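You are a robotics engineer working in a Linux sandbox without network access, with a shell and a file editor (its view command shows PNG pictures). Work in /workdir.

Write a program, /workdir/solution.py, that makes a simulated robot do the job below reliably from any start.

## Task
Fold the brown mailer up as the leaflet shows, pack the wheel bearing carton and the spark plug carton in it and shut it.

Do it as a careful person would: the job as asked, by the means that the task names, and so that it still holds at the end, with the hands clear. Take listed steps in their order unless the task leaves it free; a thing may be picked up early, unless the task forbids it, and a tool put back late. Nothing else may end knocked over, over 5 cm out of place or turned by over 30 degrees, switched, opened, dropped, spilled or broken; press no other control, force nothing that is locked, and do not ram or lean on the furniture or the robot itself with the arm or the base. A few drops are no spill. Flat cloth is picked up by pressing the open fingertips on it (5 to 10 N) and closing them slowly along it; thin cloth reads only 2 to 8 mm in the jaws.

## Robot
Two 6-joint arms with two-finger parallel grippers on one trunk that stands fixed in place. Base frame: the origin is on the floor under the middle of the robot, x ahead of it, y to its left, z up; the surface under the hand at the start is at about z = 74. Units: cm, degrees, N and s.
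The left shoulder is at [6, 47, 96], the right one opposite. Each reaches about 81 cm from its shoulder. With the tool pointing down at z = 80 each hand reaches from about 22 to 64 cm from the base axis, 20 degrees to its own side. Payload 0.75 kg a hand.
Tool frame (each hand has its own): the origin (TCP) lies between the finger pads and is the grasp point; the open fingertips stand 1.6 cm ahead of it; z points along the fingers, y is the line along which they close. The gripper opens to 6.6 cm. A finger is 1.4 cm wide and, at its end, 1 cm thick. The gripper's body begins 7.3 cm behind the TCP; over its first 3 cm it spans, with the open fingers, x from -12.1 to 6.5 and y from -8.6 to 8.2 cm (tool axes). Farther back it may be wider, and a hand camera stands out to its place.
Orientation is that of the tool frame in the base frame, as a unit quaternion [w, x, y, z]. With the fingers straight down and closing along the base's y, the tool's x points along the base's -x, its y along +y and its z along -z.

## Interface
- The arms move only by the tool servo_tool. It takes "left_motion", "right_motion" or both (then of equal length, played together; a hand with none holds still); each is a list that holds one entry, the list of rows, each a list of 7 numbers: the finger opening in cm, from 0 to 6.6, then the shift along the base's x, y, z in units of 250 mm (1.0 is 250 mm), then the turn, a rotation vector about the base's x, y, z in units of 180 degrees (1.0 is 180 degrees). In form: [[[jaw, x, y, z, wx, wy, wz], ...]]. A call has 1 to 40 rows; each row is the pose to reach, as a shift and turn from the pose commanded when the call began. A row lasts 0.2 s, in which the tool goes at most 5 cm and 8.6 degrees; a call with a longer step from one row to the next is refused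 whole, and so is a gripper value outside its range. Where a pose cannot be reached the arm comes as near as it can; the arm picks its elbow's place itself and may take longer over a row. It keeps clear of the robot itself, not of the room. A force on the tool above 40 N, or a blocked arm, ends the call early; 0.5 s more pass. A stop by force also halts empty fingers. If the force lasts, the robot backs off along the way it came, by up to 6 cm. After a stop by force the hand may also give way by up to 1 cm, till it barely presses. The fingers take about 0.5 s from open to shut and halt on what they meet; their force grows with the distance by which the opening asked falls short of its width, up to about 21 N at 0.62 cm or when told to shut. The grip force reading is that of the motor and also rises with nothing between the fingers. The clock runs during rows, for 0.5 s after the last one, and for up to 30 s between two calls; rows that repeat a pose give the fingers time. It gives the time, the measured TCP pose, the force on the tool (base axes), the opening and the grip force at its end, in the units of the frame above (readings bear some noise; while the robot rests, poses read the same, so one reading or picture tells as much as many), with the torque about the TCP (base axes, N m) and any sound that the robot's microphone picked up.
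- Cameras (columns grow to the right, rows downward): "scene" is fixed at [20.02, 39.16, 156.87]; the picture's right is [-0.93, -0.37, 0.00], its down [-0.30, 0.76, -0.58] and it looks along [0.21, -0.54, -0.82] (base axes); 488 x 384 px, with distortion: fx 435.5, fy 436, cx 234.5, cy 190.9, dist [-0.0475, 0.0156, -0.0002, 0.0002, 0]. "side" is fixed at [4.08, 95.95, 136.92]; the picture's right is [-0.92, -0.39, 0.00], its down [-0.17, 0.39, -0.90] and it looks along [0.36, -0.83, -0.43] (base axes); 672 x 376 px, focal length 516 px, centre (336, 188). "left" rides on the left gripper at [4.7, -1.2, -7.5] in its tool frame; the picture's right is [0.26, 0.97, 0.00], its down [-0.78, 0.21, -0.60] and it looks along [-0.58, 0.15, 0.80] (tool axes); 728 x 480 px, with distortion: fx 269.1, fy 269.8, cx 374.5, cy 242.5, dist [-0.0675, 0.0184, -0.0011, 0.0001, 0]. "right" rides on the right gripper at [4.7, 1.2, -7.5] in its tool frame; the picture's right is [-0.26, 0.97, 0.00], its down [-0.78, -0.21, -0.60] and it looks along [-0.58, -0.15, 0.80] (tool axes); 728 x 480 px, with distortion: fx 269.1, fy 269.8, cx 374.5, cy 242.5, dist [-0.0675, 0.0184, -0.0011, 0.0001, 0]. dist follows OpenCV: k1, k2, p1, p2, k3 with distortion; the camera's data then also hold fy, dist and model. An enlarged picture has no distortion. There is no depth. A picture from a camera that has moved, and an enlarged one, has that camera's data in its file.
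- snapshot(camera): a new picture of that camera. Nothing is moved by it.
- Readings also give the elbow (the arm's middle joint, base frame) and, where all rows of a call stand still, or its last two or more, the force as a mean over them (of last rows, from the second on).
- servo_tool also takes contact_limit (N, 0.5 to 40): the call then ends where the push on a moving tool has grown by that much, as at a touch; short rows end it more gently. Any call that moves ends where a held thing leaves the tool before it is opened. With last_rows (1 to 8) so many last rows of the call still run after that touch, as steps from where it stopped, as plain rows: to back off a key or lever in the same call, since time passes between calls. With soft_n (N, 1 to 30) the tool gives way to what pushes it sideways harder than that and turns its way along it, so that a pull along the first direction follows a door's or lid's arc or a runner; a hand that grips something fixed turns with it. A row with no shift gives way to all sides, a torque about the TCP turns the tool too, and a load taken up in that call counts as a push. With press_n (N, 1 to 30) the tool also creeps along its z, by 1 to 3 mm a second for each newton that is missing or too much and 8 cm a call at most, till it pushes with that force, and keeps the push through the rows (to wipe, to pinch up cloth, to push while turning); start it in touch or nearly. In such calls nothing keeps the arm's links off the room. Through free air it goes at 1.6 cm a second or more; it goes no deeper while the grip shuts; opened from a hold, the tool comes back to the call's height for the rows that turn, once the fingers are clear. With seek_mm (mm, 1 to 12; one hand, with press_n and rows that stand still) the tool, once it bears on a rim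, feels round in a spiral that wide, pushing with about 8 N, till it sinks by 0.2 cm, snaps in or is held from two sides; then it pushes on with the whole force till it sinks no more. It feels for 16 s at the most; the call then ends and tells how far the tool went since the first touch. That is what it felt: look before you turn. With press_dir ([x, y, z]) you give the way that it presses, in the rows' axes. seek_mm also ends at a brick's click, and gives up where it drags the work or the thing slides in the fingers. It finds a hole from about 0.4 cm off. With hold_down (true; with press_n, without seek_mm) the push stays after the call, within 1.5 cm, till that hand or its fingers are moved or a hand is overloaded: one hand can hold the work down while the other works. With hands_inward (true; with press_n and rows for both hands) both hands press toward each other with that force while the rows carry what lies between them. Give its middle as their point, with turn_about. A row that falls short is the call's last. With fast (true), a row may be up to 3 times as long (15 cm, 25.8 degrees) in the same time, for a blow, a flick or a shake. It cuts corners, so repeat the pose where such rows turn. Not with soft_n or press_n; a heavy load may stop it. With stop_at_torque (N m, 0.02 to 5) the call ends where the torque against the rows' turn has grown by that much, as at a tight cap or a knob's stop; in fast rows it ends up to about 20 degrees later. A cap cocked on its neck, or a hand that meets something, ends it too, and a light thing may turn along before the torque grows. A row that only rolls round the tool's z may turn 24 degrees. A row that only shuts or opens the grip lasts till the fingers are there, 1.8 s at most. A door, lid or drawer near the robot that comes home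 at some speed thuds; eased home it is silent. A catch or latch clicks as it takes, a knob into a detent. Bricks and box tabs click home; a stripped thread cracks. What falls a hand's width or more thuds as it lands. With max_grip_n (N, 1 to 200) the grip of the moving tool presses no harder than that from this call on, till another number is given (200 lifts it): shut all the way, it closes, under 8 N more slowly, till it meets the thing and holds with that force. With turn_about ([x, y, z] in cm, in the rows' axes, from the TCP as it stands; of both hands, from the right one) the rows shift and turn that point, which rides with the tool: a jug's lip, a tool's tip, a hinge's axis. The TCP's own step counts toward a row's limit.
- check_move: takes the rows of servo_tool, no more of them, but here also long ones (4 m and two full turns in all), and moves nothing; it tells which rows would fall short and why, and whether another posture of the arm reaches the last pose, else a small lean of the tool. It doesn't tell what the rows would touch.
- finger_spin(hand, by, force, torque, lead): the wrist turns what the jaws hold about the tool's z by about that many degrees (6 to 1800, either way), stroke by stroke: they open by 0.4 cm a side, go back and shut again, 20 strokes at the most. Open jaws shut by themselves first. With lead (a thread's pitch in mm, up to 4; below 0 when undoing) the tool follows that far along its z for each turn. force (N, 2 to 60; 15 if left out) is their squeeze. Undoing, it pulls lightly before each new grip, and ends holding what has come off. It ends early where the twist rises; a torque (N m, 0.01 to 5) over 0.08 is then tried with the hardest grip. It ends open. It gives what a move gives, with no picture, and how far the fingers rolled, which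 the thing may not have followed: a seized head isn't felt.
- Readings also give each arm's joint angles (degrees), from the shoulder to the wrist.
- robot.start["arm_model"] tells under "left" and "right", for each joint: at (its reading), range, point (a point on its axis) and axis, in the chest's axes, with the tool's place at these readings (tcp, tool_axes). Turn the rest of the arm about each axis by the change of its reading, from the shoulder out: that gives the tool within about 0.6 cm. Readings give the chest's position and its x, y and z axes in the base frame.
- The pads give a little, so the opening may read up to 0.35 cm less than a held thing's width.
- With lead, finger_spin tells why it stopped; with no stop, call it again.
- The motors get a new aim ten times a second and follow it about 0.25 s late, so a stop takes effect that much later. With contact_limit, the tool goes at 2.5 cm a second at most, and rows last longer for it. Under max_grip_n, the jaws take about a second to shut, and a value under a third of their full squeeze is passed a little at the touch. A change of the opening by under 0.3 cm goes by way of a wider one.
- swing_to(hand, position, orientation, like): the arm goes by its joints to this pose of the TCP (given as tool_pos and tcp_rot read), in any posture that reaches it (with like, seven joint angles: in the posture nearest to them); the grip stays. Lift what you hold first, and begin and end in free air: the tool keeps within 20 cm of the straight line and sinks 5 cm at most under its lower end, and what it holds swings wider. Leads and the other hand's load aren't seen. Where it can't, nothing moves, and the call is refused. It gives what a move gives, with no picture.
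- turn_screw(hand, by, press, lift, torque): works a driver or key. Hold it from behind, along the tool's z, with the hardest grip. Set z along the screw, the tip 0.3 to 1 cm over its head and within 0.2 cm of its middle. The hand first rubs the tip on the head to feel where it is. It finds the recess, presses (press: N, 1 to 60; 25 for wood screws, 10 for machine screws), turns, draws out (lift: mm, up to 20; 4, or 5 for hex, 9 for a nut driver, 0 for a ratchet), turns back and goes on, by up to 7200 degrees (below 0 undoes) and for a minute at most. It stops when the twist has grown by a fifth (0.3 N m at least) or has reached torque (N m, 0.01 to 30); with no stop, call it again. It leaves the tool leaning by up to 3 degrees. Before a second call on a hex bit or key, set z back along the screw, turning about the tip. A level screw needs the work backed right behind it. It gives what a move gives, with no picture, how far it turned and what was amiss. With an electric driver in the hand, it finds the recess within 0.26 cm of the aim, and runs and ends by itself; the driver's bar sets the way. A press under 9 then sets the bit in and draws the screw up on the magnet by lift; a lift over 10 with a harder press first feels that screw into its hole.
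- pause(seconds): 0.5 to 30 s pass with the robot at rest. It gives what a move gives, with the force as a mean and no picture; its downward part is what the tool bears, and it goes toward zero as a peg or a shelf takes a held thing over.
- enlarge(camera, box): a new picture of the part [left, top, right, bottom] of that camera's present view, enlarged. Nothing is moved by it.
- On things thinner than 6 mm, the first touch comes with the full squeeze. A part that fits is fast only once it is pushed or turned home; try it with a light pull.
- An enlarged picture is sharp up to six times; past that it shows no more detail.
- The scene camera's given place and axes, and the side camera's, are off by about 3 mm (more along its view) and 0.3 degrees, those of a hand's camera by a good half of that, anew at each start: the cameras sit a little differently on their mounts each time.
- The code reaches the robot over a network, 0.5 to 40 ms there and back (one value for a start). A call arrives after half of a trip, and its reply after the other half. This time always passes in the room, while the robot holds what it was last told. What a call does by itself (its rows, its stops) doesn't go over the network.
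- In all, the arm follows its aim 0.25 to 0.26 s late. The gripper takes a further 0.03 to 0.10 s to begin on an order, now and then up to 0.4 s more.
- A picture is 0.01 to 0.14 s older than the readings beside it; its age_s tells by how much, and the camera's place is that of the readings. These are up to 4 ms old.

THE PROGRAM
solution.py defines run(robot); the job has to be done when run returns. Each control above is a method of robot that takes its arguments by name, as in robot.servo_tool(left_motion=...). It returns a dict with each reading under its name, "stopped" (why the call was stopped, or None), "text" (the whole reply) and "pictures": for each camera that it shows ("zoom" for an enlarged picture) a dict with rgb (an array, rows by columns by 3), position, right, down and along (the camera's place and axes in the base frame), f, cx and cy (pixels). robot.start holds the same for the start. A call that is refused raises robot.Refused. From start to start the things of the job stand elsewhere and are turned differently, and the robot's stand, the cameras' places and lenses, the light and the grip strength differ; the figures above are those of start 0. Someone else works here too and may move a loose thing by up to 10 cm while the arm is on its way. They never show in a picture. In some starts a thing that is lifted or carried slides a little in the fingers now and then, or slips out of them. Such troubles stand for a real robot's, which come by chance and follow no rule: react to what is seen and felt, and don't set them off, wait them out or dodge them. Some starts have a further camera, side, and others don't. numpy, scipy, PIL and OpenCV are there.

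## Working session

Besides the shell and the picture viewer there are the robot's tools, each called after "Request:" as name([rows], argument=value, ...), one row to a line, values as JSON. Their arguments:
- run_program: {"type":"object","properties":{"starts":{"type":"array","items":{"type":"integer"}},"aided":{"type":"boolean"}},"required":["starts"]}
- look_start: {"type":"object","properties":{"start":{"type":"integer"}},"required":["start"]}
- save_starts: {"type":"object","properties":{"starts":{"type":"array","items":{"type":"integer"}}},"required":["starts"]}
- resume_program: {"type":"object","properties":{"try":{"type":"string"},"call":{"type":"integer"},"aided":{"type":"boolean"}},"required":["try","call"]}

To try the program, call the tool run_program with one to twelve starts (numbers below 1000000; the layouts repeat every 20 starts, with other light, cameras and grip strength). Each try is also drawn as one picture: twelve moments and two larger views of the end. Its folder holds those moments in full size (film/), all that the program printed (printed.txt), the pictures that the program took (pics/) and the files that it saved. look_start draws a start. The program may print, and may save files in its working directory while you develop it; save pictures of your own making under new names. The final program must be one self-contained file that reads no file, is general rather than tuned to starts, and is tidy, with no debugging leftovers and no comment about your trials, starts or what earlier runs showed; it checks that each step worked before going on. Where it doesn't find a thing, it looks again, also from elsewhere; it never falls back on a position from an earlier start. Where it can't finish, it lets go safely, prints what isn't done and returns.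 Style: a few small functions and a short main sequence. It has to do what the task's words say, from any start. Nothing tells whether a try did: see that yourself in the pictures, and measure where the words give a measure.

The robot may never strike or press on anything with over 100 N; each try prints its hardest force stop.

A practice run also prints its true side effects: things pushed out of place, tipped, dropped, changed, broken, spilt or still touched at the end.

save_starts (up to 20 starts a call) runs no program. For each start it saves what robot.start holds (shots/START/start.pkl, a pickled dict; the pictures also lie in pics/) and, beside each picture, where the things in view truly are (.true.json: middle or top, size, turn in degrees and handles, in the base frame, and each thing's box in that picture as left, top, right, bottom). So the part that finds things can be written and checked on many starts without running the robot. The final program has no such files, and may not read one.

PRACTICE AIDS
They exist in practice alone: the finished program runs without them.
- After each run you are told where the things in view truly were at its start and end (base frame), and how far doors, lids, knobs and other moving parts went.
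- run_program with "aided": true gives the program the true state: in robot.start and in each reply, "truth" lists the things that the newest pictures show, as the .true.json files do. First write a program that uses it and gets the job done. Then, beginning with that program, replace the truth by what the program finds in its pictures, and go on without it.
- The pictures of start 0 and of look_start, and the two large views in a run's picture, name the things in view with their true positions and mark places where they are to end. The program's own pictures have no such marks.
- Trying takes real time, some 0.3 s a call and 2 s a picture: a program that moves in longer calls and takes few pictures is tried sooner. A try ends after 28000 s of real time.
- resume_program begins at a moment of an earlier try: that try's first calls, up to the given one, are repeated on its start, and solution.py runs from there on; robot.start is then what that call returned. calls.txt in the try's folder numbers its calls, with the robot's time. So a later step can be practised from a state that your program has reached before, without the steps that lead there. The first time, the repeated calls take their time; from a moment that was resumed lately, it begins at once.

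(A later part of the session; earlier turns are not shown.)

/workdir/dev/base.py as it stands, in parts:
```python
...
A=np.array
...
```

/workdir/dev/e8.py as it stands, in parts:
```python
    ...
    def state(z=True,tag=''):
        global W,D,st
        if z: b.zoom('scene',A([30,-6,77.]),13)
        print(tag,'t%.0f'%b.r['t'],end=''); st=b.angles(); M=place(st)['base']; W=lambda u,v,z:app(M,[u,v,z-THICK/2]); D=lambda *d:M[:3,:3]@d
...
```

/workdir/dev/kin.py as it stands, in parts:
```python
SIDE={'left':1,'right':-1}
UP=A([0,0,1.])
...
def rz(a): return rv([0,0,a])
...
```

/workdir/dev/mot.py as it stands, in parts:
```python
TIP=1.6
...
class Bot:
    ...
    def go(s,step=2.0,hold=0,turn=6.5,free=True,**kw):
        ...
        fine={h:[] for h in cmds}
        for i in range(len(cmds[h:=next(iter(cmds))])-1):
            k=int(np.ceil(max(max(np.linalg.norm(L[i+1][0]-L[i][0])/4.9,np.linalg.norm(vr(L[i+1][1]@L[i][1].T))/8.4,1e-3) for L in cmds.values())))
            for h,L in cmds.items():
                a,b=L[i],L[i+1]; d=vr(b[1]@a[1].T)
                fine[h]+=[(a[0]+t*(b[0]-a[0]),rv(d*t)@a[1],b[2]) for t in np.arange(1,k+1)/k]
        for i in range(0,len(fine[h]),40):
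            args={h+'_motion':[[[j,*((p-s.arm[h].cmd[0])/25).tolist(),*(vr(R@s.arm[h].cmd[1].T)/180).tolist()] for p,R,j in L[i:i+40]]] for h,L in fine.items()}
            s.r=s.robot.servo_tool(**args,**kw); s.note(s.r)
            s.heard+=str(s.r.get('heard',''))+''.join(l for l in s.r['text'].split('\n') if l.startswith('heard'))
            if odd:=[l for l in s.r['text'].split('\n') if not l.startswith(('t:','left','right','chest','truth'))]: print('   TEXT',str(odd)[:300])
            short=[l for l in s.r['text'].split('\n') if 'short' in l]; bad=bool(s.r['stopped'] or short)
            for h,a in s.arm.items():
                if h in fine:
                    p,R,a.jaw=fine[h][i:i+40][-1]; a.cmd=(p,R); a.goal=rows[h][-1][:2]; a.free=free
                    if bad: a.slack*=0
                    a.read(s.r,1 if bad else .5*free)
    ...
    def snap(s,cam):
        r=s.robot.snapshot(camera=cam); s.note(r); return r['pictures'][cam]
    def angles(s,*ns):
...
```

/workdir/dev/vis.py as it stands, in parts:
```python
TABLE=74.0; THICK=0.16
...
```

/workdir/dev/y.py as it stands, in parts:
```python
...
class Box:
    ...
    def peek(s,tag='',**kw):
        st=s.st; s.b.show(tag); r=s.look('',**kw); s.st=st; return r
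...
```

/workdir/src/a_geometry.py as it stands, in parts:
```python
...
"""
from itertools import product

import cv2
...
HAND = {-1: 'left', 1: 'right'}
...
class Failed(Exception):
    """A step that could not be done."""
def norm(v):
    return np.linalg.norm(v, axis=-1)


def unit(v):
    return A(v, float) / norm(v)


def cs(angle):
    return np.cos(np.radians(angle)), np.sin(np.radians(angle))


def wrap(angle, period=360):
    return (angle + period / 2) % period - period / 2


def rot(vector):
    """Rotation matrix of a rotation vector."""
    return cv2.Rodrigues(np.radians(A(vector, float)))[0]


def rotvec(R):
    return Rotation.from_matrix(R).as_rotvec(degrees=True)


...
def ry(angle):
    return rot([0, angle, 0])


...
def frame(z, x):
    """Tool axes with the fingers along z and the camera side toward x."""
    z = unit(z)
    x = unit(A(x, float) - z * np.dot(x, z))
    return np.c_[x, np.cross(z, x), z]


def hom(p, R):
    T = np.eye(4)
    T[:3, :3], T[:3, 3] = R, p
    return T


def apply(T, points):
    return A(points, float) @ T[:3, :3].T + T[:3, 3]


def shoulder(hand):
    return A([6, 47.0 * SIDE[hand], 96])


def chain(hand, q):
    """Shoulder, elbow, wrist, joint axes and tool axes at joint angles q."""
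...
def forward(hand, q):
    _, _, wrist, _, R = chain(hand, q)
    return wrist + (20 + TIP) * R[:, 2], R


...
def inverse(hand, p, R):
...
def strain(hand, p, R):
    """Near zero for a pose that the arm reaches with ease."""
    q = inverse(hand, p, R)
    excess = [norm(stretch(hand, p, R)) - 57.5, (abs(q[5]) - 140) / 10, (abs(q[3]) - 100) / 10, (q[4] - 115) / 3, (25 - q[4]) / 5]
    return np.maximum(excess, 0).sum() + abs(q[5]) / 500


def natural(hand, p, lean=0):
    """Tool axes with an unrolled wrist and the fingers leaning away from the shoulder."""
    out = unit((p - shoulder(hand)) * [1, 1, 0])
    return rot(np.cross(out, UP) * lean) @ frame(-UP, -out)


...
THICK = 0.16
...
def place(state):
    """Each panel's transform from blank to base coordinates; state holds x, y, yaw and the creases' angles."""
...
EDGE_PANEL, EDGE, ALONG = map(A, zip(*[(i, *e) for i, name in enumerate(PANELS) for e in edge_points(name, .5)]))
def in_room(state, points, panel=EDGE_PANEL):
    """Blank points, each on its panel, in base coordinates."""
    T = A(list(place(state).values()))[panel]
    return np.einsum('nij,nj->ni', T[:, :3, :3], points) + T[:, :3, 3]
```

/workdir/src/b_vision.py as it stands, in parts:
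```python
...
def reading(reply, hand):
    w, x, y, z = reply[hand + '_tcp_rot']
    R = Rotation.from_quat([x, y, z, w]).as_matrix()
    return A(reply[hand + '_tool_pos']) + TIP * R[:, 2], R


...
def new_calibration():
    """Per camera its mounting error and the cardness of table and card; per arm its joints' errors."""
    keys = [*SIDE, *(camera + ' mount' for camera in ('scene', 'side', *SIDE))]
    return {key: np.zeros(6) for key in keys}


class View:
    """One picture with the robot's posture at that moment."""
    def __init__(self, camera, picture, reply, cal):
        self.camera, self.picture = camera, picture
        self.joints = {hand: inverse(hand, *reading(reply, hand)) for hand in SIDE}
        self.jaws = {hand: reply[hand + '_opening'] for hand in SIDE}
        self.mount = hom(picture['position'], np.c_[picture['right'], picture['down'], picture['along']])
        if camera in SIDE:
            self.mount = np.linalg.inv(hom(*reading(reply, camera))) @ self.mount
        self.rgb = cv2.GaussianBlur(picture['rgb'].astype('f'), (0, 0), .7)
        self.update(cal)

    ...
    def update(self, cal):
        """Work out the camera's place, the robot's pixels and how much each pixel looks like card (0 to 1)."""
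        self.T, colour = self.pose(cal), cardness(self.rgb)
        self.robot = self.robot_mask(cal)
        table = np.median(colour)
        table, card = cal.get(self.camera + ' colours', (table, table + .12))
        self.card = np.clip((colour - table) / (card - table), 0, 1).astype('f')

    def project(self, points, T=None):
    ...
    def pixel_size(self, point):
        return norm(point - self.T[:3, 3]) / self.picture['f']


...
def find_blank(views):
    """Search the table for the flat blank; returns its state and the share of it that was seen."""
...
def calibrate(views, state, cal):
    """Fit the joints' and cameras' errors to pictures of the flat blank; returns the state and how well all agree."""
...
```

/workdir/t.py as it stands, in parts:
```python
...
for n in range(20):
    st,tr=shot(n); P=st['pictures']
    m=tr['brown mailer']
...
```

```bash
cd /workdir; cat > src/c_motion.py <<'E'


# Moving

def subdivide(paths, step, turn):
    """Paths of (point, axes, jaw), cut alike into rows no longer than step and turn."""
    rows = [[] for _ in paths]
    for legs in zip(*(zip(path, path[1:]) for path in paths)):
        moves = [(b[0] - a[0], rotvec(b[1] @ a[1].T)) for a, b in legs]
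        n = int(max(max(norm(shift) / step, norm(spin) / turn) for shift, spin in moves)) + 1
        for row, (a, b), (shift, spin) in zip(rows, legs, moves):
            row += [(a[0] + t * shift, rot(t * spin) @ a[1], b[2]) for t in np.arange(1, n + 1) / n]
    return rows


def bulge(R, direction=UP):
    """How far the shut fingertips stand out from their middle in a direction."""
    return .6 * abs(direction @ R[:, 0]) + .9 * abs(direction @ R[:, 1])


class Arm:
    """One arm. It makes up for its joints' errors, sag and friction, so that the fingertips go where they are told."""

    def __init__(self, cell, hand):
        self.cell, self.hand, self.slack, self.height = cell, hand, np.zeros(6), 0
        self.command, self.jaw = reading(cell.reply, hand), np.clip(cell.reply[hand + '_opening'], 0, 6.6)
        self.read(1)
        self.reset()

    def reset(self):
        self.goal, self.aim = self.pose(), self.joints

    def pose(self):
        p, R = forward(self.hand, self.joints + self.cell.cal[self.hand])
        return p + self.height * UP, R

    def friction(self, q):
        """Per joint, how far friction and weight keep it from its command."""
        out = norm((chain(self.hand, q)[2] - shoulder(self.hand))[:2])
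        return A([.2, .34 + .019 * out, .42, .18, .3, .22]), A([0, .06 + .0305 * out, .27, 0, 0, 0])

    def command_for(self, q, slack):
        play, sag = self.friction(q)
        return forward(self.hand, q + play * slack - sag)

    def read(self, trust):
        """Take in the last reply; the motors' torques tell where the command lies."""
        reply, hand = self.cell.reply, self.hand
        self.joints, self.opening = inverse(hand, *reading(reply, hand)), reply[hand + '_opening']
        base, elbow, wrist, axes, _ = chain(hand, self.joints)
        levers = (wrist - A([base, base, elbow, wrist, wrist, wrist])) / 100
        torque = ((np.cross(levers, reply[hand + '_force']) + reply[hand + '_torque']) * axes).sum(1)
        slack = self.slack.copy()
        slack[[1, 2, 4]] = (A([.8, .1, 0]) - torque[[1, 2, 4]]) / [2 * self.friction(self.joints)[0][1], 1.3, .29]
        (p, R), (p0, R0) = self.command_for(self.joints, slack), self.command
        self.command = p0 + trust * (p - p0), rot(trust * rotvec(R @ R0.T)) @ R0

    def complete(self, poses, length):
        """The path from the present goal on; what a pose leaves out stays as it is."""
        path = [(*self.goal, self.jaw)]
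        for pose in poses:
            pose = pose if isinstance(pose, tuple) else (pose,)
            path.append(tuple(old if new is None else new for old, new in zip(path[-1], (*pose, None, None))))
        return path + path[-1:] * (length + 1 - len(path))

    def commands(self, plan, fine):
        """The commands that lead along a plan; a fine move first takes up the joints' friction."""
        commands = [(*self.command, self.jaw)]
        for p, R, jaw in plan:
            q = inverse(self.hand, p - self.height * UP, R) - self.cell.cal[self.hand]
            slack = np.clip(self.slack + (q - self.aim) / .05, -1, 1)
            if fine and len(commands) == 1:
                commands.append((*self.command_for(self.aim, .85 * slack + .15 * self.slack), jaw))
            commands.append((*self.command_for(q, slack), jaw))
            self.slack, self.aim = slack, q
        return commands

    def row(self, p, R, jaw):
        p0, R0 = self.command
        shift = p - p0 - TIP * (R - R0)[:, 2]
        return [float(np.clip(jaw, 0, 6.6)), *(shift / 25).tolist(), *(rotvec(R @ R0.T) / 180).tolist()]

    def go(self, *poses, **options):
        self.cell.move({self: poses}, **options)

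    def work(self, *poses, step=.5, **options):
        """Move slowly, in touch with something."""
        self.go(*poses, step=step, touching=True, **options)

    def grip(self, jaw):
        self.work((None, None, jaw), (None, None, jaw))

    def reach(self, *pose, step=1):
        """Go to a pose close by, and correct until the fingertips are there."""
        self.go(pose, step=step)
        for _ in range(3):
            if norm(self.goal[0] - self.pose()[0]) > .1:
                self.go(self.goal)

    def travel(self, p, R, jaw, over=0):
        """Go to a pose through free air, at least over cm above the table, turning the way the joints turn."""
        (start, R0), floor = self.goal, TABLE + over
        start, end = (np.r_[point[:2], max(point[2], floor)] for point in (start, p))
        q0, q1 = inverse(self.hand, start, R0), inverse(self.hand, end, R)
        parts = np.linspace(0, 1, int(abs(q1 - q0).max() / 25) + 2)[1:]
        way = [(start + t * (end - start), forward(self.hand, q0 + t * (q1 - q0))[1], jaw) for t in parts]
        self.go(start, *way, (p, R), step=3.5, turn=8)

    def touch(self, p, depth):
        """From 3 cm above, press on a point of the table or the card."""
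        for height in (1.6, .7):
            self.go(p + height * UP, step=.7)
        self.work(p - depth * UP, step=.4)

    def withdraw(self, length, jaw=3):
        """Open, and back off along the fingers."""
        p, R = self.goal
        self.go((p, R, jaw), (p, R, jaw), p - length * R[:, 2])

    def watch(self):
        """Wait at the side, with the camera on the mailer."""
        p = A([30.5, 22 * SIDE[self.hand], TABLE + 15])
        if norm(self.goal[0] - p) > .1:
            self.travel(p, natural(self.hand, p, 18), 6.6, over=10)


class Cell:
    """The robot's arms and cameras."""

    def __init__(self, robot):
        self.robot, self.reply, self.cal, self.clicks = robot, robot.start, new_calibration(), 0
        self.fixed = {name: picture for name, picture in robot.start['pictures'].items() if name not in SIDE}
        self.left, self.right = Arm(self, 'left'), Arm(self, 'right')
        self.arm = {-1: self.left, 1: self.right}

    def call(self, control, **arguments):
        try:
            self.reply = getattr(self.robot, control)(**arguments)
        except self.robot.Refused as refusal:
            raise Failed(f'{control} was refused: {refusal}')
        self.clicks += any(line.startswith('heard') and 'click' in line for line in self.reply['text'].splitlines())
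        return self.reply

    def move(self, paths, step=2, turn=6.5, touching=False, **options):
        """Play the arms' paths together."""
        length = max(map(len, paths.values()))
        plans = subdivide([arm.complete(poses, length) for arm, poses in paths.items()], step, turn)
        commands = subdivide([arm.commands(plan, step < 1) for arm, plan in zip(paths, plans)], 4.7, 8.4)
        for i in range(0, len(commands[0]), 40):
            parts = {arm: rows[i:i + 40] for arm, rows in zip(paths, commands)}
            motions = {arm.hand + '_motion': [[arm.row(*pose) for pose in part]] for arm, part in parts.items()}
            reply = self.call('servo_tool', **motions, **options)
            lost = bool(reply['stopped']) or 'short by' in reply['text']
            for (arm, part), plan in zip(parts.items(), plans):
                arm.command, arm.jaw, arm.goal = part[-1][:2], part[-1][2], plan[-1][:2]
                arm.slack = arm.slack * (not lost)
                arm.read(1 if lost else 0 if touching else .5)
                if reply['stopped']:
                    arm.reset()
                elif lost or not touching:
                    arm.aim = arm.joints
            if reply['stopped']:
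                raise Failed(reply['stopped'])

    def wait(self, seconds):
        self.call('pause', seconds=seconds)

    def view(self, camera, point=None, radius=25):
        """A new picture; that of a fixed camera is enlarged round a point, if one is given."""
        if camera in SIDE or point is None:
            return View(camera, self.call('snapshot', camera=camera)['pictures'][camera], self.reply, self.cal)
        whole = View(camera, self.fixed[camera], self.reply, self.cal)
        size = A(whole.rgb.shape[1::-1])
        half = size / 2 * min(1, 2 * radius / whole.pixel_size(point) / size[1])
        middle = np.clip(whole.project(point), half, size - half)
        box = np.r_[middle - half, middle + half].astype(int).tolist()
        return View(camera, self.call('enlarge', camera=camera, box=box)['pictures']['zoom'], self.reply, self.cal)

    def views(self, point=None, radius=25):
        return [self.view(camera, point, radius) for camera in (*self.fixed, *SIDE)]
E
cat > src/d_things.py <<'E'


# The things

HEADING = -90
CARTONS = {'wheel bearing carton': (4.3, 4.3, 1.6), 'spark plug carton': (8.8, 2.2, 2.0)}


class Mailer:
    """Where the mailer is and how far its creases are bent."""

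    def __init__(self, cell):
        self.cell, self.state, self.holder = cell, {}, 0

    def __getitem__(self, key):
        return self.state[key]

    def way(self, *direction):
        return rz(self['yaw']) @ unit(direction)

    def at(self, u, v, z=0):
        return A([self['x'], self['y'], TABLE]) + rz(self['yaw']) @ [u, v, z]

    def panel(self, name, angles={}, **more):
        return place({**self.state, **angles, **more})[name]

    def look(self, angles={}, **more):
        """Measure the state anew, given what is expected to have changed; returns how far the mailer had moved."""
        self.state.update(angles, **more)
        before = self.at(*A([[-9, 9], [0, 0], [0, 0]]).T[0]), self.at(9, 0)
        self.measure()
        return max(norm(self.at(-9, 0) - before[0]), norm(self.at(9, 0) - before[1]))

    def measure(self):
        raise NotImplementedError

    def require(self, name, low, high=180):
        if not low <= self[name] <= high:
            raise Failed(f'the {name} crease stands at {self[name]:.0f} degrees')


def find_carton(cell, box, name):
    raise NotImplementedError
E
sed -i 's/before = self.at(\*A(\[\[-9, 9\], \[0, 0\], \[0, 0\]\]).T\[0\]), self.at(9, 0)/before = self.at(-9, 0), self.at(9, 0)/' src/d_things.py; grep -n "before =" src/d_things.py; grep -rh "short" runs/043*/printed.txt | head -3 | cut -c1-400
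```

```text
30:        before = self.at(-9, 0), self.at(9, 0)
STOP None ['right hand out of reach, approached as far as the arm can: row 4 (row 4: joint 2 at its end (1 is at the shoulder); short by 0.7 cm and 3.0 degrees)']
STOP None ['right hand out of reach, approached as far as the arm can: row 1 (row 1: joint 2 at its end (1 is at the shoulder); short by 0.8 cm and 0.0 degrees)']
STOP None ['right hand out of reach, approached as far as the arm can: row 2 (row 2: joint 2 at its end (1 is at the shoulder); short by 0.4 cm and 1.0 degrees)']
```

```bash
cd /workdir; python3 - <<'E'
s=open('src/c_motion.py').read()
old=s[s.index("    def watch(self):"):s.index("class Cell:")]
new='''    def turn_aside(self, R, jaw):
        """Take on other axes at the waiting place, where the hand has room to turn."""
        if norm(self.goal[0] - self.aside) > .1:
            self.travel(self.aside, self.goal[1], self.jaw, 10)
        if norm(rotvec(R @ self.goal[1].T)) > 1:
            self.travel(self.aside, R, jaw)

    def watch(self):
        """Wait at the side, with the camera on the mailer."""
        self.turn_aside(natural(self.hand, self.aside, 18), 6.6)


'''
s=s.replace(old,new).replace("""np.zeros(6), 0
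        self.command""","""np.zeros(6), 0
        self.aside = A([30.5, 22 * SIDE[hand], TABLE + 15])
        self.command""")
open('src/c_motion.py','w').write(s)
E
cat > src/e_steps.py <<'E'


# Getting ready

def survey(cell, box):
    """Find the blank, and learn from pictures of it how far the arms and the cameras are off."""
    for arm in cell.arm.values():
        arm.travel(arm.aside, natural(arm.hand, arm.aside, 18), 6.6)
    views = cell.views()
    box.state, seen = find_blank(views)
    if seen < .25:
        raise Failed('the mailer was not found')
    middle = np.clip(box.at(0, 3.5), [34, -5, TABLE], [42, 5, TABLE])
    for s, arm in cell.arm.items():
        for x, y, z, lean, roll in ((-4, 8, 8, -8, -80), (6, 0, 9, 25, -60), (0, -5, 14, 35, 20), (7, 6, 15, 10, 80), (-5, 2, 8, 20, 100)):
            p = middle + [x, -s * y, z]
            arm.travel(p, natural(arm.hand, p, lean) @ rz(s * roll), 6.6)
            views.append(cell.view(arm.hand))
        arm.travel(arm.aside, natural(arm.hand, arm.aside, 18), 6.6)
    box.state, agreement = calibrate(views + cell.views(box.at(0, 3.5)), box.state, cell.cal)
    report('survey', seen, agreement, box.state['x'], box.state['y'], box.state['yaw'], cell.cal)  #dev
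    for arm in cell.arm.values():
        arm.reset()
    if agreement < .7:
        raise Failed('the pictures of the blank do not agree')


# The cartons

def gap(points, carton):
    """The least distance of points from a carton's footprint."""
    local = abs((points - carton.middle) @ rz(carton.yaw)) - A(carton.size) / 2
    return norm(np.maximum(local[..., :2], 0)).min()


def best_grasp(carton, others, target, choices):
    """Cost, grasp pose and the pose that sets the carton down at target; choices are tool axes for the latter."""
    length, width, _ = carton.size
    finger = A([(x, y * side, 0) for x in (-1, 1) for y in (width / 2, width / 2 + 2.2) for side in (-1, 1)])
    options = []
    for axes, turn, shift in product(choices, range(0, 360, 90 if length == width else 180), (0, -2.2, 2.2)[:1 + 2 * (length > 5)]):
        heading = np.degrees(np.arctan2(-axes[0, 1], axes[1, 1]))
        offset = A([shift, 0, .45 + .7 * bulge(axes)])
        grasp = carton.middle + rz(carton.yaw + turn) @ offset, rz(carton.yaw + turn - heading) @ axes
        rest = target + rz(heading) @ offset, axes
        room = min([gap(grasp[0] + finger @ rz(carton.yaw + turn).T, other) for other in others] + [.6])
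        options.append((strain('right', *grasp) + strain('right', *rest) + 2 * (1 + axes[2, 2]) + abs(shift) / 4 - 20 * room, grasp, rest))
    return min(options, key=lambda option: option[0])


def pick(cell, box, name, target, choices):
    """Grip and lift a carton; returns its width and the pose that sets it down."""
    arm, planned = cell.right, None
    for _ in range(5):
        cartons = find_cartons(cell, box)
        if name not in cartons:
            raise Failed(f'the {name} was not found')
        carton = cartons.pop(name)
        _, (p, R), rest = best_grasp(carton, cartons.values(), target, choices)
        if planned is not None and norm(carton.middle - planned) < 1.5:
            break
        planned = carton.middle
        arm.travel(p + 6 * UP, R, 6.6, 7)
    width = carton.size[1]
    arm.travel(p + 3 * UP, R, min(width + 2.2, 6.6))
    arm.reach(p)
    arm.grip(0)
    arm.go(p + 3 * UP, step=.7)
    report('gripped', name, arm.opening)  #dev
    check_grip(arm, width)
    return width, rest


def check_grip(arm, width):
    if abs(arm.opening - width) > .6:
        raise Failed('the carton is not in the fingers')


def set_aside(cell, box, name):
    """Put a carton where the mailer will not touch it."""
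    arm, blank = cell.right, in_room(box.state, EDGE)
    others = [carton for key, carton in find_cartons(cell, box).items() if key != name]
    size = CARTONS[name]
    spots = [A([x, -27, TABLE + .1]) for x in ((28, 55, 47) if size[0] < 5 else (47, 55, 29))]

    def room(spot):
        rim = A([spot + [x * size[0] / 2, y * (size[1] / 2 + 2), 0] for x in (-1, -.5, 0, .5, 1) for y in (-1, 0, 1)])
        return min([gap(blank, Carton(spot, 0, size)), 1.5] + [gap(rim, other) for other in others])

    choices = [ry(lean) @ frame(-UP, [x, 0, 0]) for lean in range(-30, 31, 10) for x in (-1, 1)]
    width, (p, R) = pick(cell, box, name, max(spots, key=room), choices)
    arm.travel(p + 2.5 * UP, R, 0, 3.5)
    check_grip(arm, width)
    arm.go(p, step=.7)
    arm.grip(min(width + 2, 6.6))
    arm.go(p + 7 * UP)


def pack(cell, box, name):
    """Set a carton into the mailer, with the hand leaning clear of the open lid."""
    arm, long = cell.right, CARTONS[name][0] > 5
    release(cell, box)
    u, v, turn, lean, camera = (-2.3, -.5, -15, 5, (1, 0, 0)) if long else (3.2, 1.9, 0, 24, (0, 1, 0))
    R = rz(turn) @ rot(box.way(1, 0, 0) * lean) @ frame(-UP, box.way(*camera))
    width, (p, R) = pick(cell, box, name, box.at(u, v, .3), [R])
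    before = box.panel('base')
    arm.travel(box.at(22, -6, 8), R, 0, 4)
    box.look()
    shift = box.panel('base') @ np.linalg.inv(before)
    p, R = apply(shift, p), shift[:3, :3] @ R
    above = p + 6.8 * UP - box.way(0, 1, 0) * 2.2
    arm.go((above, R))
    check_grip(arm, width)
    arm.go(p, step=.7)
    peek('placed')  #dev
    arm.grip(width + .5)
    arm.go(p + 2.5 * UP, above, step=1)
    arm.watch()
    box.look()


# The flat blank

def hold(arm, box, u, v, depth, R, over=5):
    """Press the card on the table with the shut fingertips."""
    for _ in range(3):
        arm.travel(box.at(u, v, 3.5), R, 0, over)
        if box.look() < 1:
            return arm.touch(box.at(u, v, THICK + bulge(R)), depth)
    raise Failed('the mailer keeps moving')


def drag_plan(box, turn):
    """For each hand, the fingertip's poses that drag the blank to the middle and turn it."""
    start, end = box.at(0, 3.5, THICK), A([40, 0, TABLE + THICK])
    spots = [(12.5, 0), (17.5, 0), (5.5, 16), (4, 22)] + [(6, -7.5)] * (box['front'] < 5)
    tracks = [A([start + t * (end - start) + rz(turn * t) @ (box.at(s * u, v, THICK) - start) for t in np.linspace(0, 1, 7)])
              for u, v in spots for s in (-1, 1)]

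    def cost(pair):
        left, right = pair
        far = max(norm((track - shoulder(hand))[:, :2]).max() for hand, track in zip(SIDE, pair))
        excess = [24 - (left - right)[:, 1].min(), far - 60, 27 - A(pair)[..., 0].min(), abs(A(pair)[..., 1]).max() - 20]
        return np.maximum(excess, 0).sum() + .01 * (norm(left[3] + right[3] - 2 * end) + norm(left[0] - right[0]))

    pair = min(product(tracks, tracks), key=cost)
    return [[(p + bulge(R) * UP, R, 0) for p in track for R in [natural(hand, p, 10)]] for hand, track in zip(SIDE, pair)]


def align(cell, box, tolerance=.8):
    """Drag the blank with two fingertips until it lies square before the robot, the lid away from it."""
    def raised(poses, height):
        return {arm: [(p + height * UP, R, 0) for p, R, _ in way[poses]] for arm, way in zip(cell.arm.values(), ways)}

    box.look()
    for _ in range(10):
        turn = wrap(HEADING - box['yaw'])
        if abs(turn) < 4 * tolerance and norm(box.at(0, 0)[:2] - [36.5, 0]) < tolerance:
            return
        turn /= abs(turn) // 50 + 1
        ways = drag_plan(box, turn)
        cell.move(raised(slice(1), 4 + 4 * (box['front'] > 20)), step=3.5)
        if box.look() > 1:
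            continue
        cell.move(raised(slice(1), 1), step=.7)
        cell.move(raised(slice(1), -.65), step=.5, touching=True)
        for arm, way in zip(cell.arm.values(), ways):
            arm.height = np.clip(arm.height + way[0][0][2] - arm.pose()[0][2], -.5, .5)
        cell.move(raised(slice(None), -.65), step=.8, touching=True)
        cell.move(raised(slice(6, 7), 8))
        x, y, _ = A([40, 0, 0]) - 3.5 * rz(turn) @ box.way(0, 1, 0)
        box.look(x=x, y=y, yaw=box['yaw'] + turn)
        report('heights', cell.left.height, cell.right.height)  #dev
    raise Failed('the blank does not follow the fingers')


def scoop(hinge, out, axes, angle, radius, tilt, jaw):
    """The pose whose outer finger lies against a flap that is raised by angle about hinge."""
    (c, s), turn = cs(angle), rot(np.cross(UP, out) * tilt)
    return hinge + radius * (c * out + s * UP) + (s * THICK * out - jaw * turn @ out) / 2, turn @ axes, jaw


def bend_handle(cell, box):
    """Bend the lid's right wing up a little: it is the only handle that the flat blank offers."""
    align(cell, box, 2)
    arm = cell.right
    hold(cell.left, box, -7, 15.5, 1.1, natural('left', box.at(-7, 15.5), 24))
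    for squeeze in (1.1, 1.3, .9, 1.2):
        edge = partial(scoop, box.at(7.77, 15.8), box.way(1, 0, 0), frame(-UP, box.way(0, -1, 0)))
        p, R, _ = edge(0, 5.75, 3, 6.6)
        arm.travel(p + 3 * UP, R, 6.6, 5)
        arm.touch(p, .15)
        arm.work(*[edge(-2.2, 5.05 - squeeze, 3, 5)] * 2)
        peek('in', False)  #dev
        arm.work(*[edge(angle, 5.05 - squeeze, 3 + min(angle, 50) / 4, 5) for angle in (2, 5, 9, *range(15, 86, 10))])
        p, R, _ = edge(51, 6.55, 12, 5)
        arm.go((p, R), (p + 5 * UP, R, 6.6))
        box.look({'right wing': 36})
        if box['right wing'] > 25:
            return
    box.require('right wing', 25)


def handle_pose(box, back, wing, jaw, tip=0):
    """The pose that pinches the right wing, at these angles and with the blank tipped about the front crease."""
    (c, s), crease, tipping = cs(np.interp(back + tip, (10, 100), (0, 26))), box.at(0, -4.6), rot(box.way(1, 0, 0) * tip)
    T = hom(crease - tipping @ crease, tipping) @ box.panel('right wing', {'right wing': wing}, back=back, lid=0)
    return apply(T, [10.2, 15.3, 0]), T[:3, :3] @ frame([-c, -s, 0], [0, 1, 0]), jaw


def take_handle(arm, box):
    p, R, _ = handle_pose(box, box['back'], max(box['right wing'], 45 - box['back']), 3)
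    arm.travel(p - 5 * R[:, 2], R, 3, 10)
    arm.reach(p)
    arm.work((p, R, .2))


def loosen_front(cell, box):
    """Tip the blank about its front crease, so that the front wall stands off the table."""
    arm = cell.right
    if box['front'] > 6:
        return
    if box['right wing'] < 25:
        bend_handle(cell, box)
    hold(cell.left, box, 1, -6, .9, natural('left', box.at(1, -6), 15))
    take_handle(arm, box)
    arm.work(*[handle_pose(box, 0, 45, .2, tip) for tip in (*range(5, 51, 5), 40, 30, 20)], step=2)
    arm.withdraw(5)
    cell.left.go(cell.left.goal[0] + 9 * UP, step=3)
    arm.watch()
    box.look(front=15)
    box.require('front', 6)


def raise_front(cell, box):
    """Scoop the front wall up, pinch it and bend it far enough to stay upright."""
    def axes(lean):
        return rot(-out * lean) @ frame(-UP, box.way(-1, 0, 0))

    def under(angle, radius, jaw):
        return scoop(hinge, out, axes(np.interp(angle, (10, 60), (0, 15))), angle, radius, np.interp(angle, (0, 50), (8, 18)), jaw)

    def pinch(angle, jaw=0):
        return *scoop(hinge, out, axes(np.interp(angle, (90, 140), (15, 28))), angle, 3.4, 90 - angle, 0)[:2], jaw

    loosen_front(cell, box)
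    left, arm = cell.left, cell.right
    hold(left, box, -.5, 1, 1.1, frame(box.way(.85, 0, -1), box.way(-1, -.1, 0)), 8)
    hinge, out = box.at(4.2, -4.6, .08), box.way(0, -1, 0)
    if box['front'] < 45:
        p, R, _ = under(2.5, 6.75, 6)
        arm.travel(p + 3 * UP, R, 6, 8)
        arm.go(p, step=.7)
        arm.work(under(3.3, 5.25, 5))
        arm.work(*[under(angle, 4.65, np.interp(angle, (20, 40), (5, 3))) for angle in (10, 15, 20, 30, 40, 50, 60, 68)])
    else:
        p, R, _ = pinch(box['front'])
        arm.travel(p - 4 * R[:, 2], R, 3, 9)
        arm.reach(p)
    arm.work(pinch(72, 1.5), pinch(72), pinch(72), step=.7)
    peek('pinched', False)  #dev
    left.go(left.goal[0] + box.way(-.5, 0, 1) * 3, box.at(-18, 0, 10))
    arm.work(*[pinch(angle) for angle in (80, 90, 100, 110, 120, 130, 142)], step=.8)
    peek('top')  #dev
    cell.wait(15)
    arm.work(*[pinch(angle) for angle in (130, 120, 105, 88)], step=1)
    arm.withdraw(5)
    for arm in cell.arm.values():
        arm.watch()
    box.look(front=85)
    box.require('front', 80, 96)


def against(T, u, v, R):
    """The pose with the shut fingertips on the outer face of a panel."""
    return apply(T, [u, v, 0]) - T[:3, 2] * (THICK / 2 + bulge(R, T[:3, 2])), R, 0


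def raise_back(cell, box):
    """Swing the back wall up by the handle, then press it far enough to stay upright."""
    def swung(angle, jaw):
        return handle_pose(box, angle, np.interp(angle, (0, 30, 140), (45, 45, -12)), jaw)

    def pressed(angle):
        R = rot(box.way(-1, 0, 0) * 35) @ rot(box.way(0, -1, 0) * 25) @ frame(-UP, box.way(0, -1, 0))
        return against(box.panel('back', back=angle), -2, 9.6, R)

    left, arm = cell.left, cell.right
    if box['back'] < 20 and box['right wing'] < 25:
        bend_handle(cell, box)
    hold(left, box, -1.5, -.5, .8, frame(box.way(.2, .3, -1), box.way(.4, 1, 0)), 10)
    take_handle(arm, box)
    arm.work(*[swung(angle, .2) for angle in np.r_[box['back'] + 5:100:5, 100]], swung(100, 0), step=2)
    left.go(left.goal[0] + box.way(-.2, -.2, 1) * 7, box.at(-22, -6, 13))
    left.watch()
    arm.work(*[swung(angle, 0) for angle in range(105, 141, 5)], step=2)
    box.look({'right wing': -11}, back=134, lid=7)
    box.require('back', 120)
    p, R, _ = pressed(box['back'])
    left.turn_aside(R, 0)
    left.go(box.at(-22, 9, 9), p + box.way(0, 1, .6) * 4, step=3)
    left.go(p, step=.7)
    arm.withdraw(6, 4)
    left.work(*[pressed(angle) for angle in (140, 147, 154)], step=.4)
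    peek('pressed')  #dev
    cell.wait(15)
    left.work(*[pressed(angle) for angle in (145, 130, 115, 100, 85)], step=.6)
    left.go(box.at(-2, 10, 7), box.at(-22, 10, 10))
    for arm in cell.arm.values():
        arm.watch()
    box.look({'right wing': 0}, back=87, lid=0)
    box.require('back', 78, 98)


# The standing mailer

def release(cell, box):
    """Let go of the front wall."""
    if box.holder:
        arm, box.holder = cell.arm[box.holder], 0
        arm.work(arm.goal[0] + .5 * UP)
        arm.withdraw(5)
        arm.watch()
        box.look()


def clamp(cell, box, s):
    """Hold the mailer by its front wall with the hand of side s, where the other hand can work on it."""
    def pose(front):
        R = rot(box.way(1, 0, 0) * tilt) @ frame(box.way(-.53 * s, 0, -.85), box.way(-s, 0, 0))
        return apply(box.panel('front', front=front), [5 * s, -8.7, 0]), R

    if box.holder == s:
        return
    release(cell, box)
    arm, tilt = cell.arm[s], 7 if min(box['left top'], box['right top']) > 70 else 3
    arm.turn_aside(pose(90)[1], 3)
    for _ in range(3):
        p, R = pose(box['front'])
        arm.travel(p - 4 * R[:, 2], R, 3, 10)
        if box.look() < 1:
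            break
    arm.reach(*pose(box['front']))
    arm.work((None, None, 0), pose(90 - tilt), step=2)
    box.holder, home, turn = s, A([37.5, -1.5 - 2.5 * s, TABLE]), rz(HEADING - box['yaw'])
    p, R = arm.goal
    arm.work((home + turn @ (p - box.at(0, 0)), turn @ R), step=.7, turn=3)
    arm.work(arm.goal[0] - .7 * UP)
    if box.look(x=home[0], y=home[1], yaw=HEADING, front=90 - tilt) > 1.5:
        raise Failed('the front wall is not in the fingers')


def fold_ears(cell, box, s):
    """Push the two ears of a side round with a fingertip, far enough to stay square."""
    def pose(f, angle):
        c, n = cs(np.interp(angle, (30, 110), (0, 35 if f > 0 else 22)))
        R, (c, n) = frame(box.way(-s * c, n, -1), -UP), cs(angle)
        behind = box.way(s * n, f * c, 0)
        return box.at(s * (8.34 + 3 * c), f * (4.6 - 3 * n), 2.3) + behind * (bulge(R, behind) + .03), R, 0

    clamp(cell, box, -s)
    arm, ears = cell.arm[s], {-1: f'{HAND[s]} front ear', 1: f'{HAND[s]} back ear'}
    arm.turn_aside(pose(1, 0)[1], 0)
    for f, top in ((-1, 145), (1, 153)):
        if box[ears[f]] < 78:
            p, R, _ = pose(f, -25)
            arm.travel(p + box.way(s, 0, 1) * 6, R, 0, 8)
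            arm.go(p, step=1.5)
            arm.work(*[pose(f, angle) for angle in (*range(-10, top, 20), top)], step=.6)
            cell.wait(15)
            arm.go(pose(f, 120), pose(f, 85), (box.at(s * 16, 0, 7), pose(f, 100)[1]))
    arm.watch()
    box.look(dict.fromkeys(ears.values(), 90))
    for ear in ears.values():
        box.require(ear, 78)


def raise_side(cell, box, s):
    """Lift the mailer a little, slip a finger under a side wall and bend it up."""
    def under(angle, radius):
        return scoop(box.at(s * 8.58, -2), box.way(s, 0, 0), frame(-UP, box.way(0, -1, 0)), angle, radius, 30, 5)

    clamp(cell, box, -s)
    arm, holder = cell.arm[s], cell.arm[-s]
    low, (p, R, _) = holder.goal[0], under(3.3, 14)
    arm.turn_aside(R, 5)
    arm.travel(p + 3 * UP, R, 5, 9)
    cell.move({holder: [low + 2.7 * UP], arm: [p]}, step=.7, touching=True)
    arm.work(under(4, 11.1))
    cell.move({holder: [low], arm: [under(12, 10.6)]}, step=.5, touching=True)
    arm.work(*[under(*way) for way in ((25, 9.8), (35, 9.2), (50, 8.5), (65, 8), (85, 7.7))], step=.55)
    cell.wait(10)
    arm.go(*[under(*way) for way in ((70, 8), (45, 9), (30, 13.5), (40, 18))])
    arm.watch()
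    box.look({f'{HAND[s]} outer': 46})
    box.require(f'{HAND[s]} outer', 30)


def astride(box, s, u, height, jaw, **angles):
    """The pose astride a side of the lid: its front finger at u and height before the lid's inner face."""
    T = box.panel('lid', angles)
    return apply(T, [s * u, 15.2, height - jaw / 2]), T[:3, :3] @ frame([-.906 * s, -.423, 0], [0, -1, 0]), jaw


def straighten(cell, box, s):
    """Push the back wall upright: if it leans, its ears stand in the way of the side walls' tops."""
    arm, (p, R, _) = cell.arm[s], astride(box, s, 10.5, -3.5, 0)
    arm.turn_aside(R, 0)
    arm.travel(p + box.way(s, 0, 0) * 7, R, 0, 12)
    arm.go(p, step=1.5)
    arm.work(astride(box, s, 10.5, -.6, 0, back=92, lid=0))
    peek('pushed')  #dev
    cell.wait(3)
    arm.go((p, R), p + box.way(s, 0, 0) * 7, step=.7)


def side_pose(box, s, u, z, tilt, jaw):
    """The pose over a side wall with the inner finger's pad at u and z."""
    c, n = cs(tilt)
    R = rot(box.way(1, 0, 0) * 12) @ frame(box.way(-s * n, 0, -c), box.way(0, 1, 0))
    return box.at(s * u, -1.5, z) + box.way(s * c, 0, -n) * jaw / 2, R, jaw


def latch(cell, box, s):
    """Pinch the doubled side wall and draw it down until its tab clicks home."""
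    arm, pose, clicks = cell.arm[s], partial(side_pose, box, s), cell.clicks
    for force, depth in ((12, .6), (20, .2)):
        arm.work(*[pose(8.33, 2.4, 0, 0)] * 3, max_grip_n=200)
        with suppress(Failed):
            arm.work(*[pose(8.33, 2.4, 0, 0)] * 2, pose(8.33, depth, 0, 0), step=.3, max_grip_n=force)
        peek(f'down {force}')  #dev
        if cell.clicks > clicks:
            break
        arm.work(pose(7.2, 1, 0, 1.5), pose(7.2, 2.4, 0, 1.5))
    arm.go(pose(7, 2, 0, 3), pose(7, 8.5, 0, 3), max_grip_n=200)
    return cell.clicks > clicks


def press_top(cell, box, s):
    arm, clicks = cell.arm[s], cell.clicks
    for v in (2, -2):
        p, R, _ = side_pose(box, s, 8.33, 6, 0, 0)
        p = p + box.way(0, 1, 0) * (v + 1.5)
        arm.go((p + 2.5 * UP, R, 0), (p + 2.5 * UP, R, 0), p + .7 * UP)
        arm.work(p - 1.3 * UP, step=.3)
        peek('top pressed')  #dev
        arm.go(p + 2.5 * UP)
        if cell.clicks > clicks:
            return True


def roll_side(cell, box, s):
    """Fold a side wall's top and inner wall over the ears, and latch them."""
    clamp(cell, box, -s)
    arm, pose, (outer, top, inner) = cell.arm[s], partial(side_pose, box, s), (f'{HAND[s]} {name}' for name in ('outer', 'top', 'inner'))
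    straighten(cell, box, s)
    if box[top] + box[inner] < 60:
        way = [(19, 6, 15, 0), (15, 6, 17, 0), (11.5, 7.7, 20, 0), (8.5, 8.5, 22, 0), (7, 8.7, 24, 1.5), (6.3, 8.4, 25, 3), (5.4, 7.6, 26, 4.5)]
    else:
        way = [(11, 8.3, 30, 6.6), (8, 8, 30, 6.6), (6, 7.6, 30, 6.6), (4.4, 7.3, 28, 5.2)]
    way += [(4.8, 6.8, 26, 4.5), (4.4, 5.4, 15, 4.5), (4.25, 4, 0, 4.5), (4.75, 3.4, 0, 4), (5.25, 3, 0, 3.5),
            (5.75, 2.6, 0, 3), (6.25, 2.4, 0, 2.5), (7.2, 2.4, 0, 1.5)]
    p, R, jaw = pose(*way[0])
    arm.turn_aside(R, jaw)
    arm.travel(p + box.way(s, 0, 1) * 4, R, jaw, 12)
    peek('before')  #dev
    arm.go(p, step=1.5)
    arm.work(*[pose(*point) for point in way[1:]], step=.55)
    latched = latch(cell, box, s) or press_top(cell, box, s)
    arm.go(box.at(s * 18, -5, 12))
    arm.watch()
    box.look({outer: 90, top: 90, inner: 90})
    report('latched', latched)  #dev
    box.require(outer, 80)


def fold_tuck(cell, box, s):
    """Pinch the tuck flap and bend it toward the mailer."""
    def pose(angle, jaw=0):
        T = box.panel('tuck', tuck=angle)
        return apply(T, [s * 4.6, 22, 0]), T[:3, :3] @ frame([-.927 * s, -.375, 0], [0, 1, 0]), jaw

    clamp(cell, box, -s)
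    arm, (p, R, _) = cell.arm[s], pose(box['tuck'])
    arm.turn_aside(R, 4)
    arm.travel(p - 6 * R[:, 2] + box.way(s, 0, 0) * 6, R, 4, 16)
    arm.go(p - 6 * R[:, 2])
    arm.reach(p)
    arm.grip(0)
    arm.work(*[pose(angle) for angle in (*np.r_[box['tuck'] + 10:100:10], 100, 85, 70, 55)], step=.7)
    arm.withdraw(7)
    arm.watch()
    box.look(tuck=50)
    box.require('tuck', 35)


def fold_wing(cell, box, s):
    """Push a wing round and squeeze it against the lid, far enough to stay square."""
    clamp(cell, box, -s)
    arm, pose, wing = cell.arm[s], partial(astride, box, s), f'{HAND[s]} wing'
    upright = partial(pose, back=88, lid=2)
    p, R, _ = pose(12, -3.5, 1)
    arm.turn_aside(R, 1)
    arm.travel(p + box.way(s, 0, 0) * 6, R, 1, 12)
    arm.go(p, step=1.5)
    way = [(11.6, -.5, 2), (11, 1.2, 4), (9.8, 2.4, 5.5), (8.3, 3, 6), (6.5, 3.1, 5), (5, 3, 3.8), (2.6, 2.9, 3.2), (2.2, 2.3, 2.4), (2.2, 2.3, 2.4)]
    arm.work(*[upright(*point) for point in way], step=.6)
    peek('squeezed')  #dev
    cell.wait(15)
    arm.go(*[upright(2.6, height, height + .4) for height in (3, 3.8, 4.6, 5.4, 6.2)], upright(16, 6.2, 6.6), step=1)
    arm.watch()
    box.look({wing: 90})
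    box.require(wing, 82)


def shut(cell, box):
    """Lower the lid with one fingertip while another steers the tuck flap in behind the front wall."""
    def on_tuck(lid, tuck, radius=2.5, back=90):
        lean = np.interp(back + lid + tuck, (150, 260), (0, 30))
        R = rot(box.way(1, 0, 0) * lean) @ rot(box.way(0, -1, 0) * 22) @ frame(-UP, box.way(0, -1, 0))
        return against(box.panel('tuck', back=back, lid=lid, tuck=tuck), 0, 19.45 + radius, R)

    def on_lid(lid):
        return against(box.panel('lid', back=90, lid=lid), 1.5, 13.5, rot(box.way(0, 1, 0) * 36) @ frame(-UP, box.way(-1, 0, 0)))

    release(cell, box)
    left, right, off = cell.left, cell.right, box.way(0, 1, 1)
    p, R, _ = on_tuck(box['lid'], box['tuck'], back=box['back'])
    left.turn_aside(R, 0)
    left.travel(p + 2 * off + UP, R, 0, 22)
    left.go(p + 1.5 * off, p, step=.7)
    left.work(*[on_tuck(*way) for way in ((0, 60), (2, 75), (8, 88), (15, 90), (22, 92), (30, 93), (38, 95))])
    box.look(back=90, lid=38, tuck=95)
    box.require('lid', 28)
    p, R, _ = on_lid(38)
    right.turn_aside(R, 0)
    right.travel(p + box.way(1, 1, 1) * 4, R, 0, 15)
    right.go(p + 1.2 * off, on_lid(39), step=.6)
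    for ways in (((42, 103), (45, 112)), ((50, 116), (55, 118), (60, 117), (65, 115)), ((70, 110, 1.9), (75, 105, 1.3))):
        cell.move({left: [on_tuck(*way) for way in ways], right: [on_lid(way[0]) for way in ways]}, step=.4, touching=True)
        peek(str(ways[-1]))  #dev
    p = left.goal[0]
    left.go(p + box.way(0, -1, .3) * 2, p + box.way(0, -1, 2) * 5, step=.7)
    right.work(*[on_lid(lid) for lid in (80, 85, 90, 96)], step=.3)
    peek('down')  #dev
    p = against(box.panel('lid', back=90, lid=90), -2, 17.8, left.goal[1])[0]
    left.work(p + 3 * UP, p - .7 * UP)
    peek('pressed')  #dev
    cell.wait(15)
    for arm in (right, left):
        arm.go(arm.goal[0] + 5 * UP, step=.7)
        arm.watch()
    cell.wait(5)
    box.look(back=90, lid=90, tuck=90)
    box.require('lid', 80)
E
cat > src/f_main.py <<'E'


# The job

def let_go(cell, box):
    """Free both hands, bring them to the side and look at what there is."""
    box.holder = 0
    for arm in cell.arm.values():
        with suppress(Failed):
            if norm(arm.goal[0] - arm.aside) > .1:
                arm.withdraw(6, min(arm.opening + 2.5, 6.6))
                arm.go(np.r_[arm.goal[0][:2], max(arm.goal[0][2], TABLE + 10 + 13 * (box.state.get('back', 0) > 30))], max_grip_n=200)
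            arm.watch()
    if box.state:
        box.look()


STEPS = [(survey,), *((set_aside, name) for name in CARTONS), (align,),
         (raise_front,), (raise_back,), (fold_ears, 1), (fold_ears, -1),
         (raise_side, -1), (roll_side, -1), (raise_side, 1), (roll_side, 1),
         *((pack, name) for name in CARTONS),
         (fold_tuck, -1), (fold_wing, -1), (fold_wing, 1), (shut,)]


def run(robot):
    cell = Cell(robot)
    box = Mailer(cell)
    for number, (step, *arguments) in enumerate(STEPS):
        for _ in range(3):
            try:
                step(cell, box, *arguments)
                break
            except Failed as trouble:
                print(f'{step.__name__} {arguments}: {trouble}')
                let_go(cell, box)
        else:
            print('Not done:', ', '.join(f'{step.__name__} {arguments}' for step, *arguments in STEPS[number:]))
            return
    print('The mailer is packed and shut.')
E
python3 - <<'E'
s=open('/workdir/src/a_geometry.py').read()
s=s.replace("from itertools import product\n","from collections import namedtuple\nfrom contextlib import suppress\nfrom functools import partial\nfrom itertools import product\n")
open('/workdir/src/a_geometry.py','w').write(s)
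s=open('/workdir/src/d_things.py').read()
s=s.replace("\n\nclass Mailer","Carton = namedtuple('Carton', 'middle yaw size')\n\n\nclass Mailer",1).replace("def find_carton(cell, box, name):","def find_cartons(cell, box):")
open('/workdir/src/d_things.py','w').write(s)
E
sed -n 1,14p src/d_things.py
```

```text
# The things

HEADING = -90
CARTONS = {'wheel bearing carton': (4.3, 4.3, 1.6), 'spark plug carton': (8.8, 2.2, 2.0)}
Carton = namedtuple('Carton', 'middle yaw size')


class Mailer:
    """Where the mailer is and how far its creases are bent."""

    def __init__(self, cell):
        self.cell, self.state, self.holder = cell, {}, 0
```

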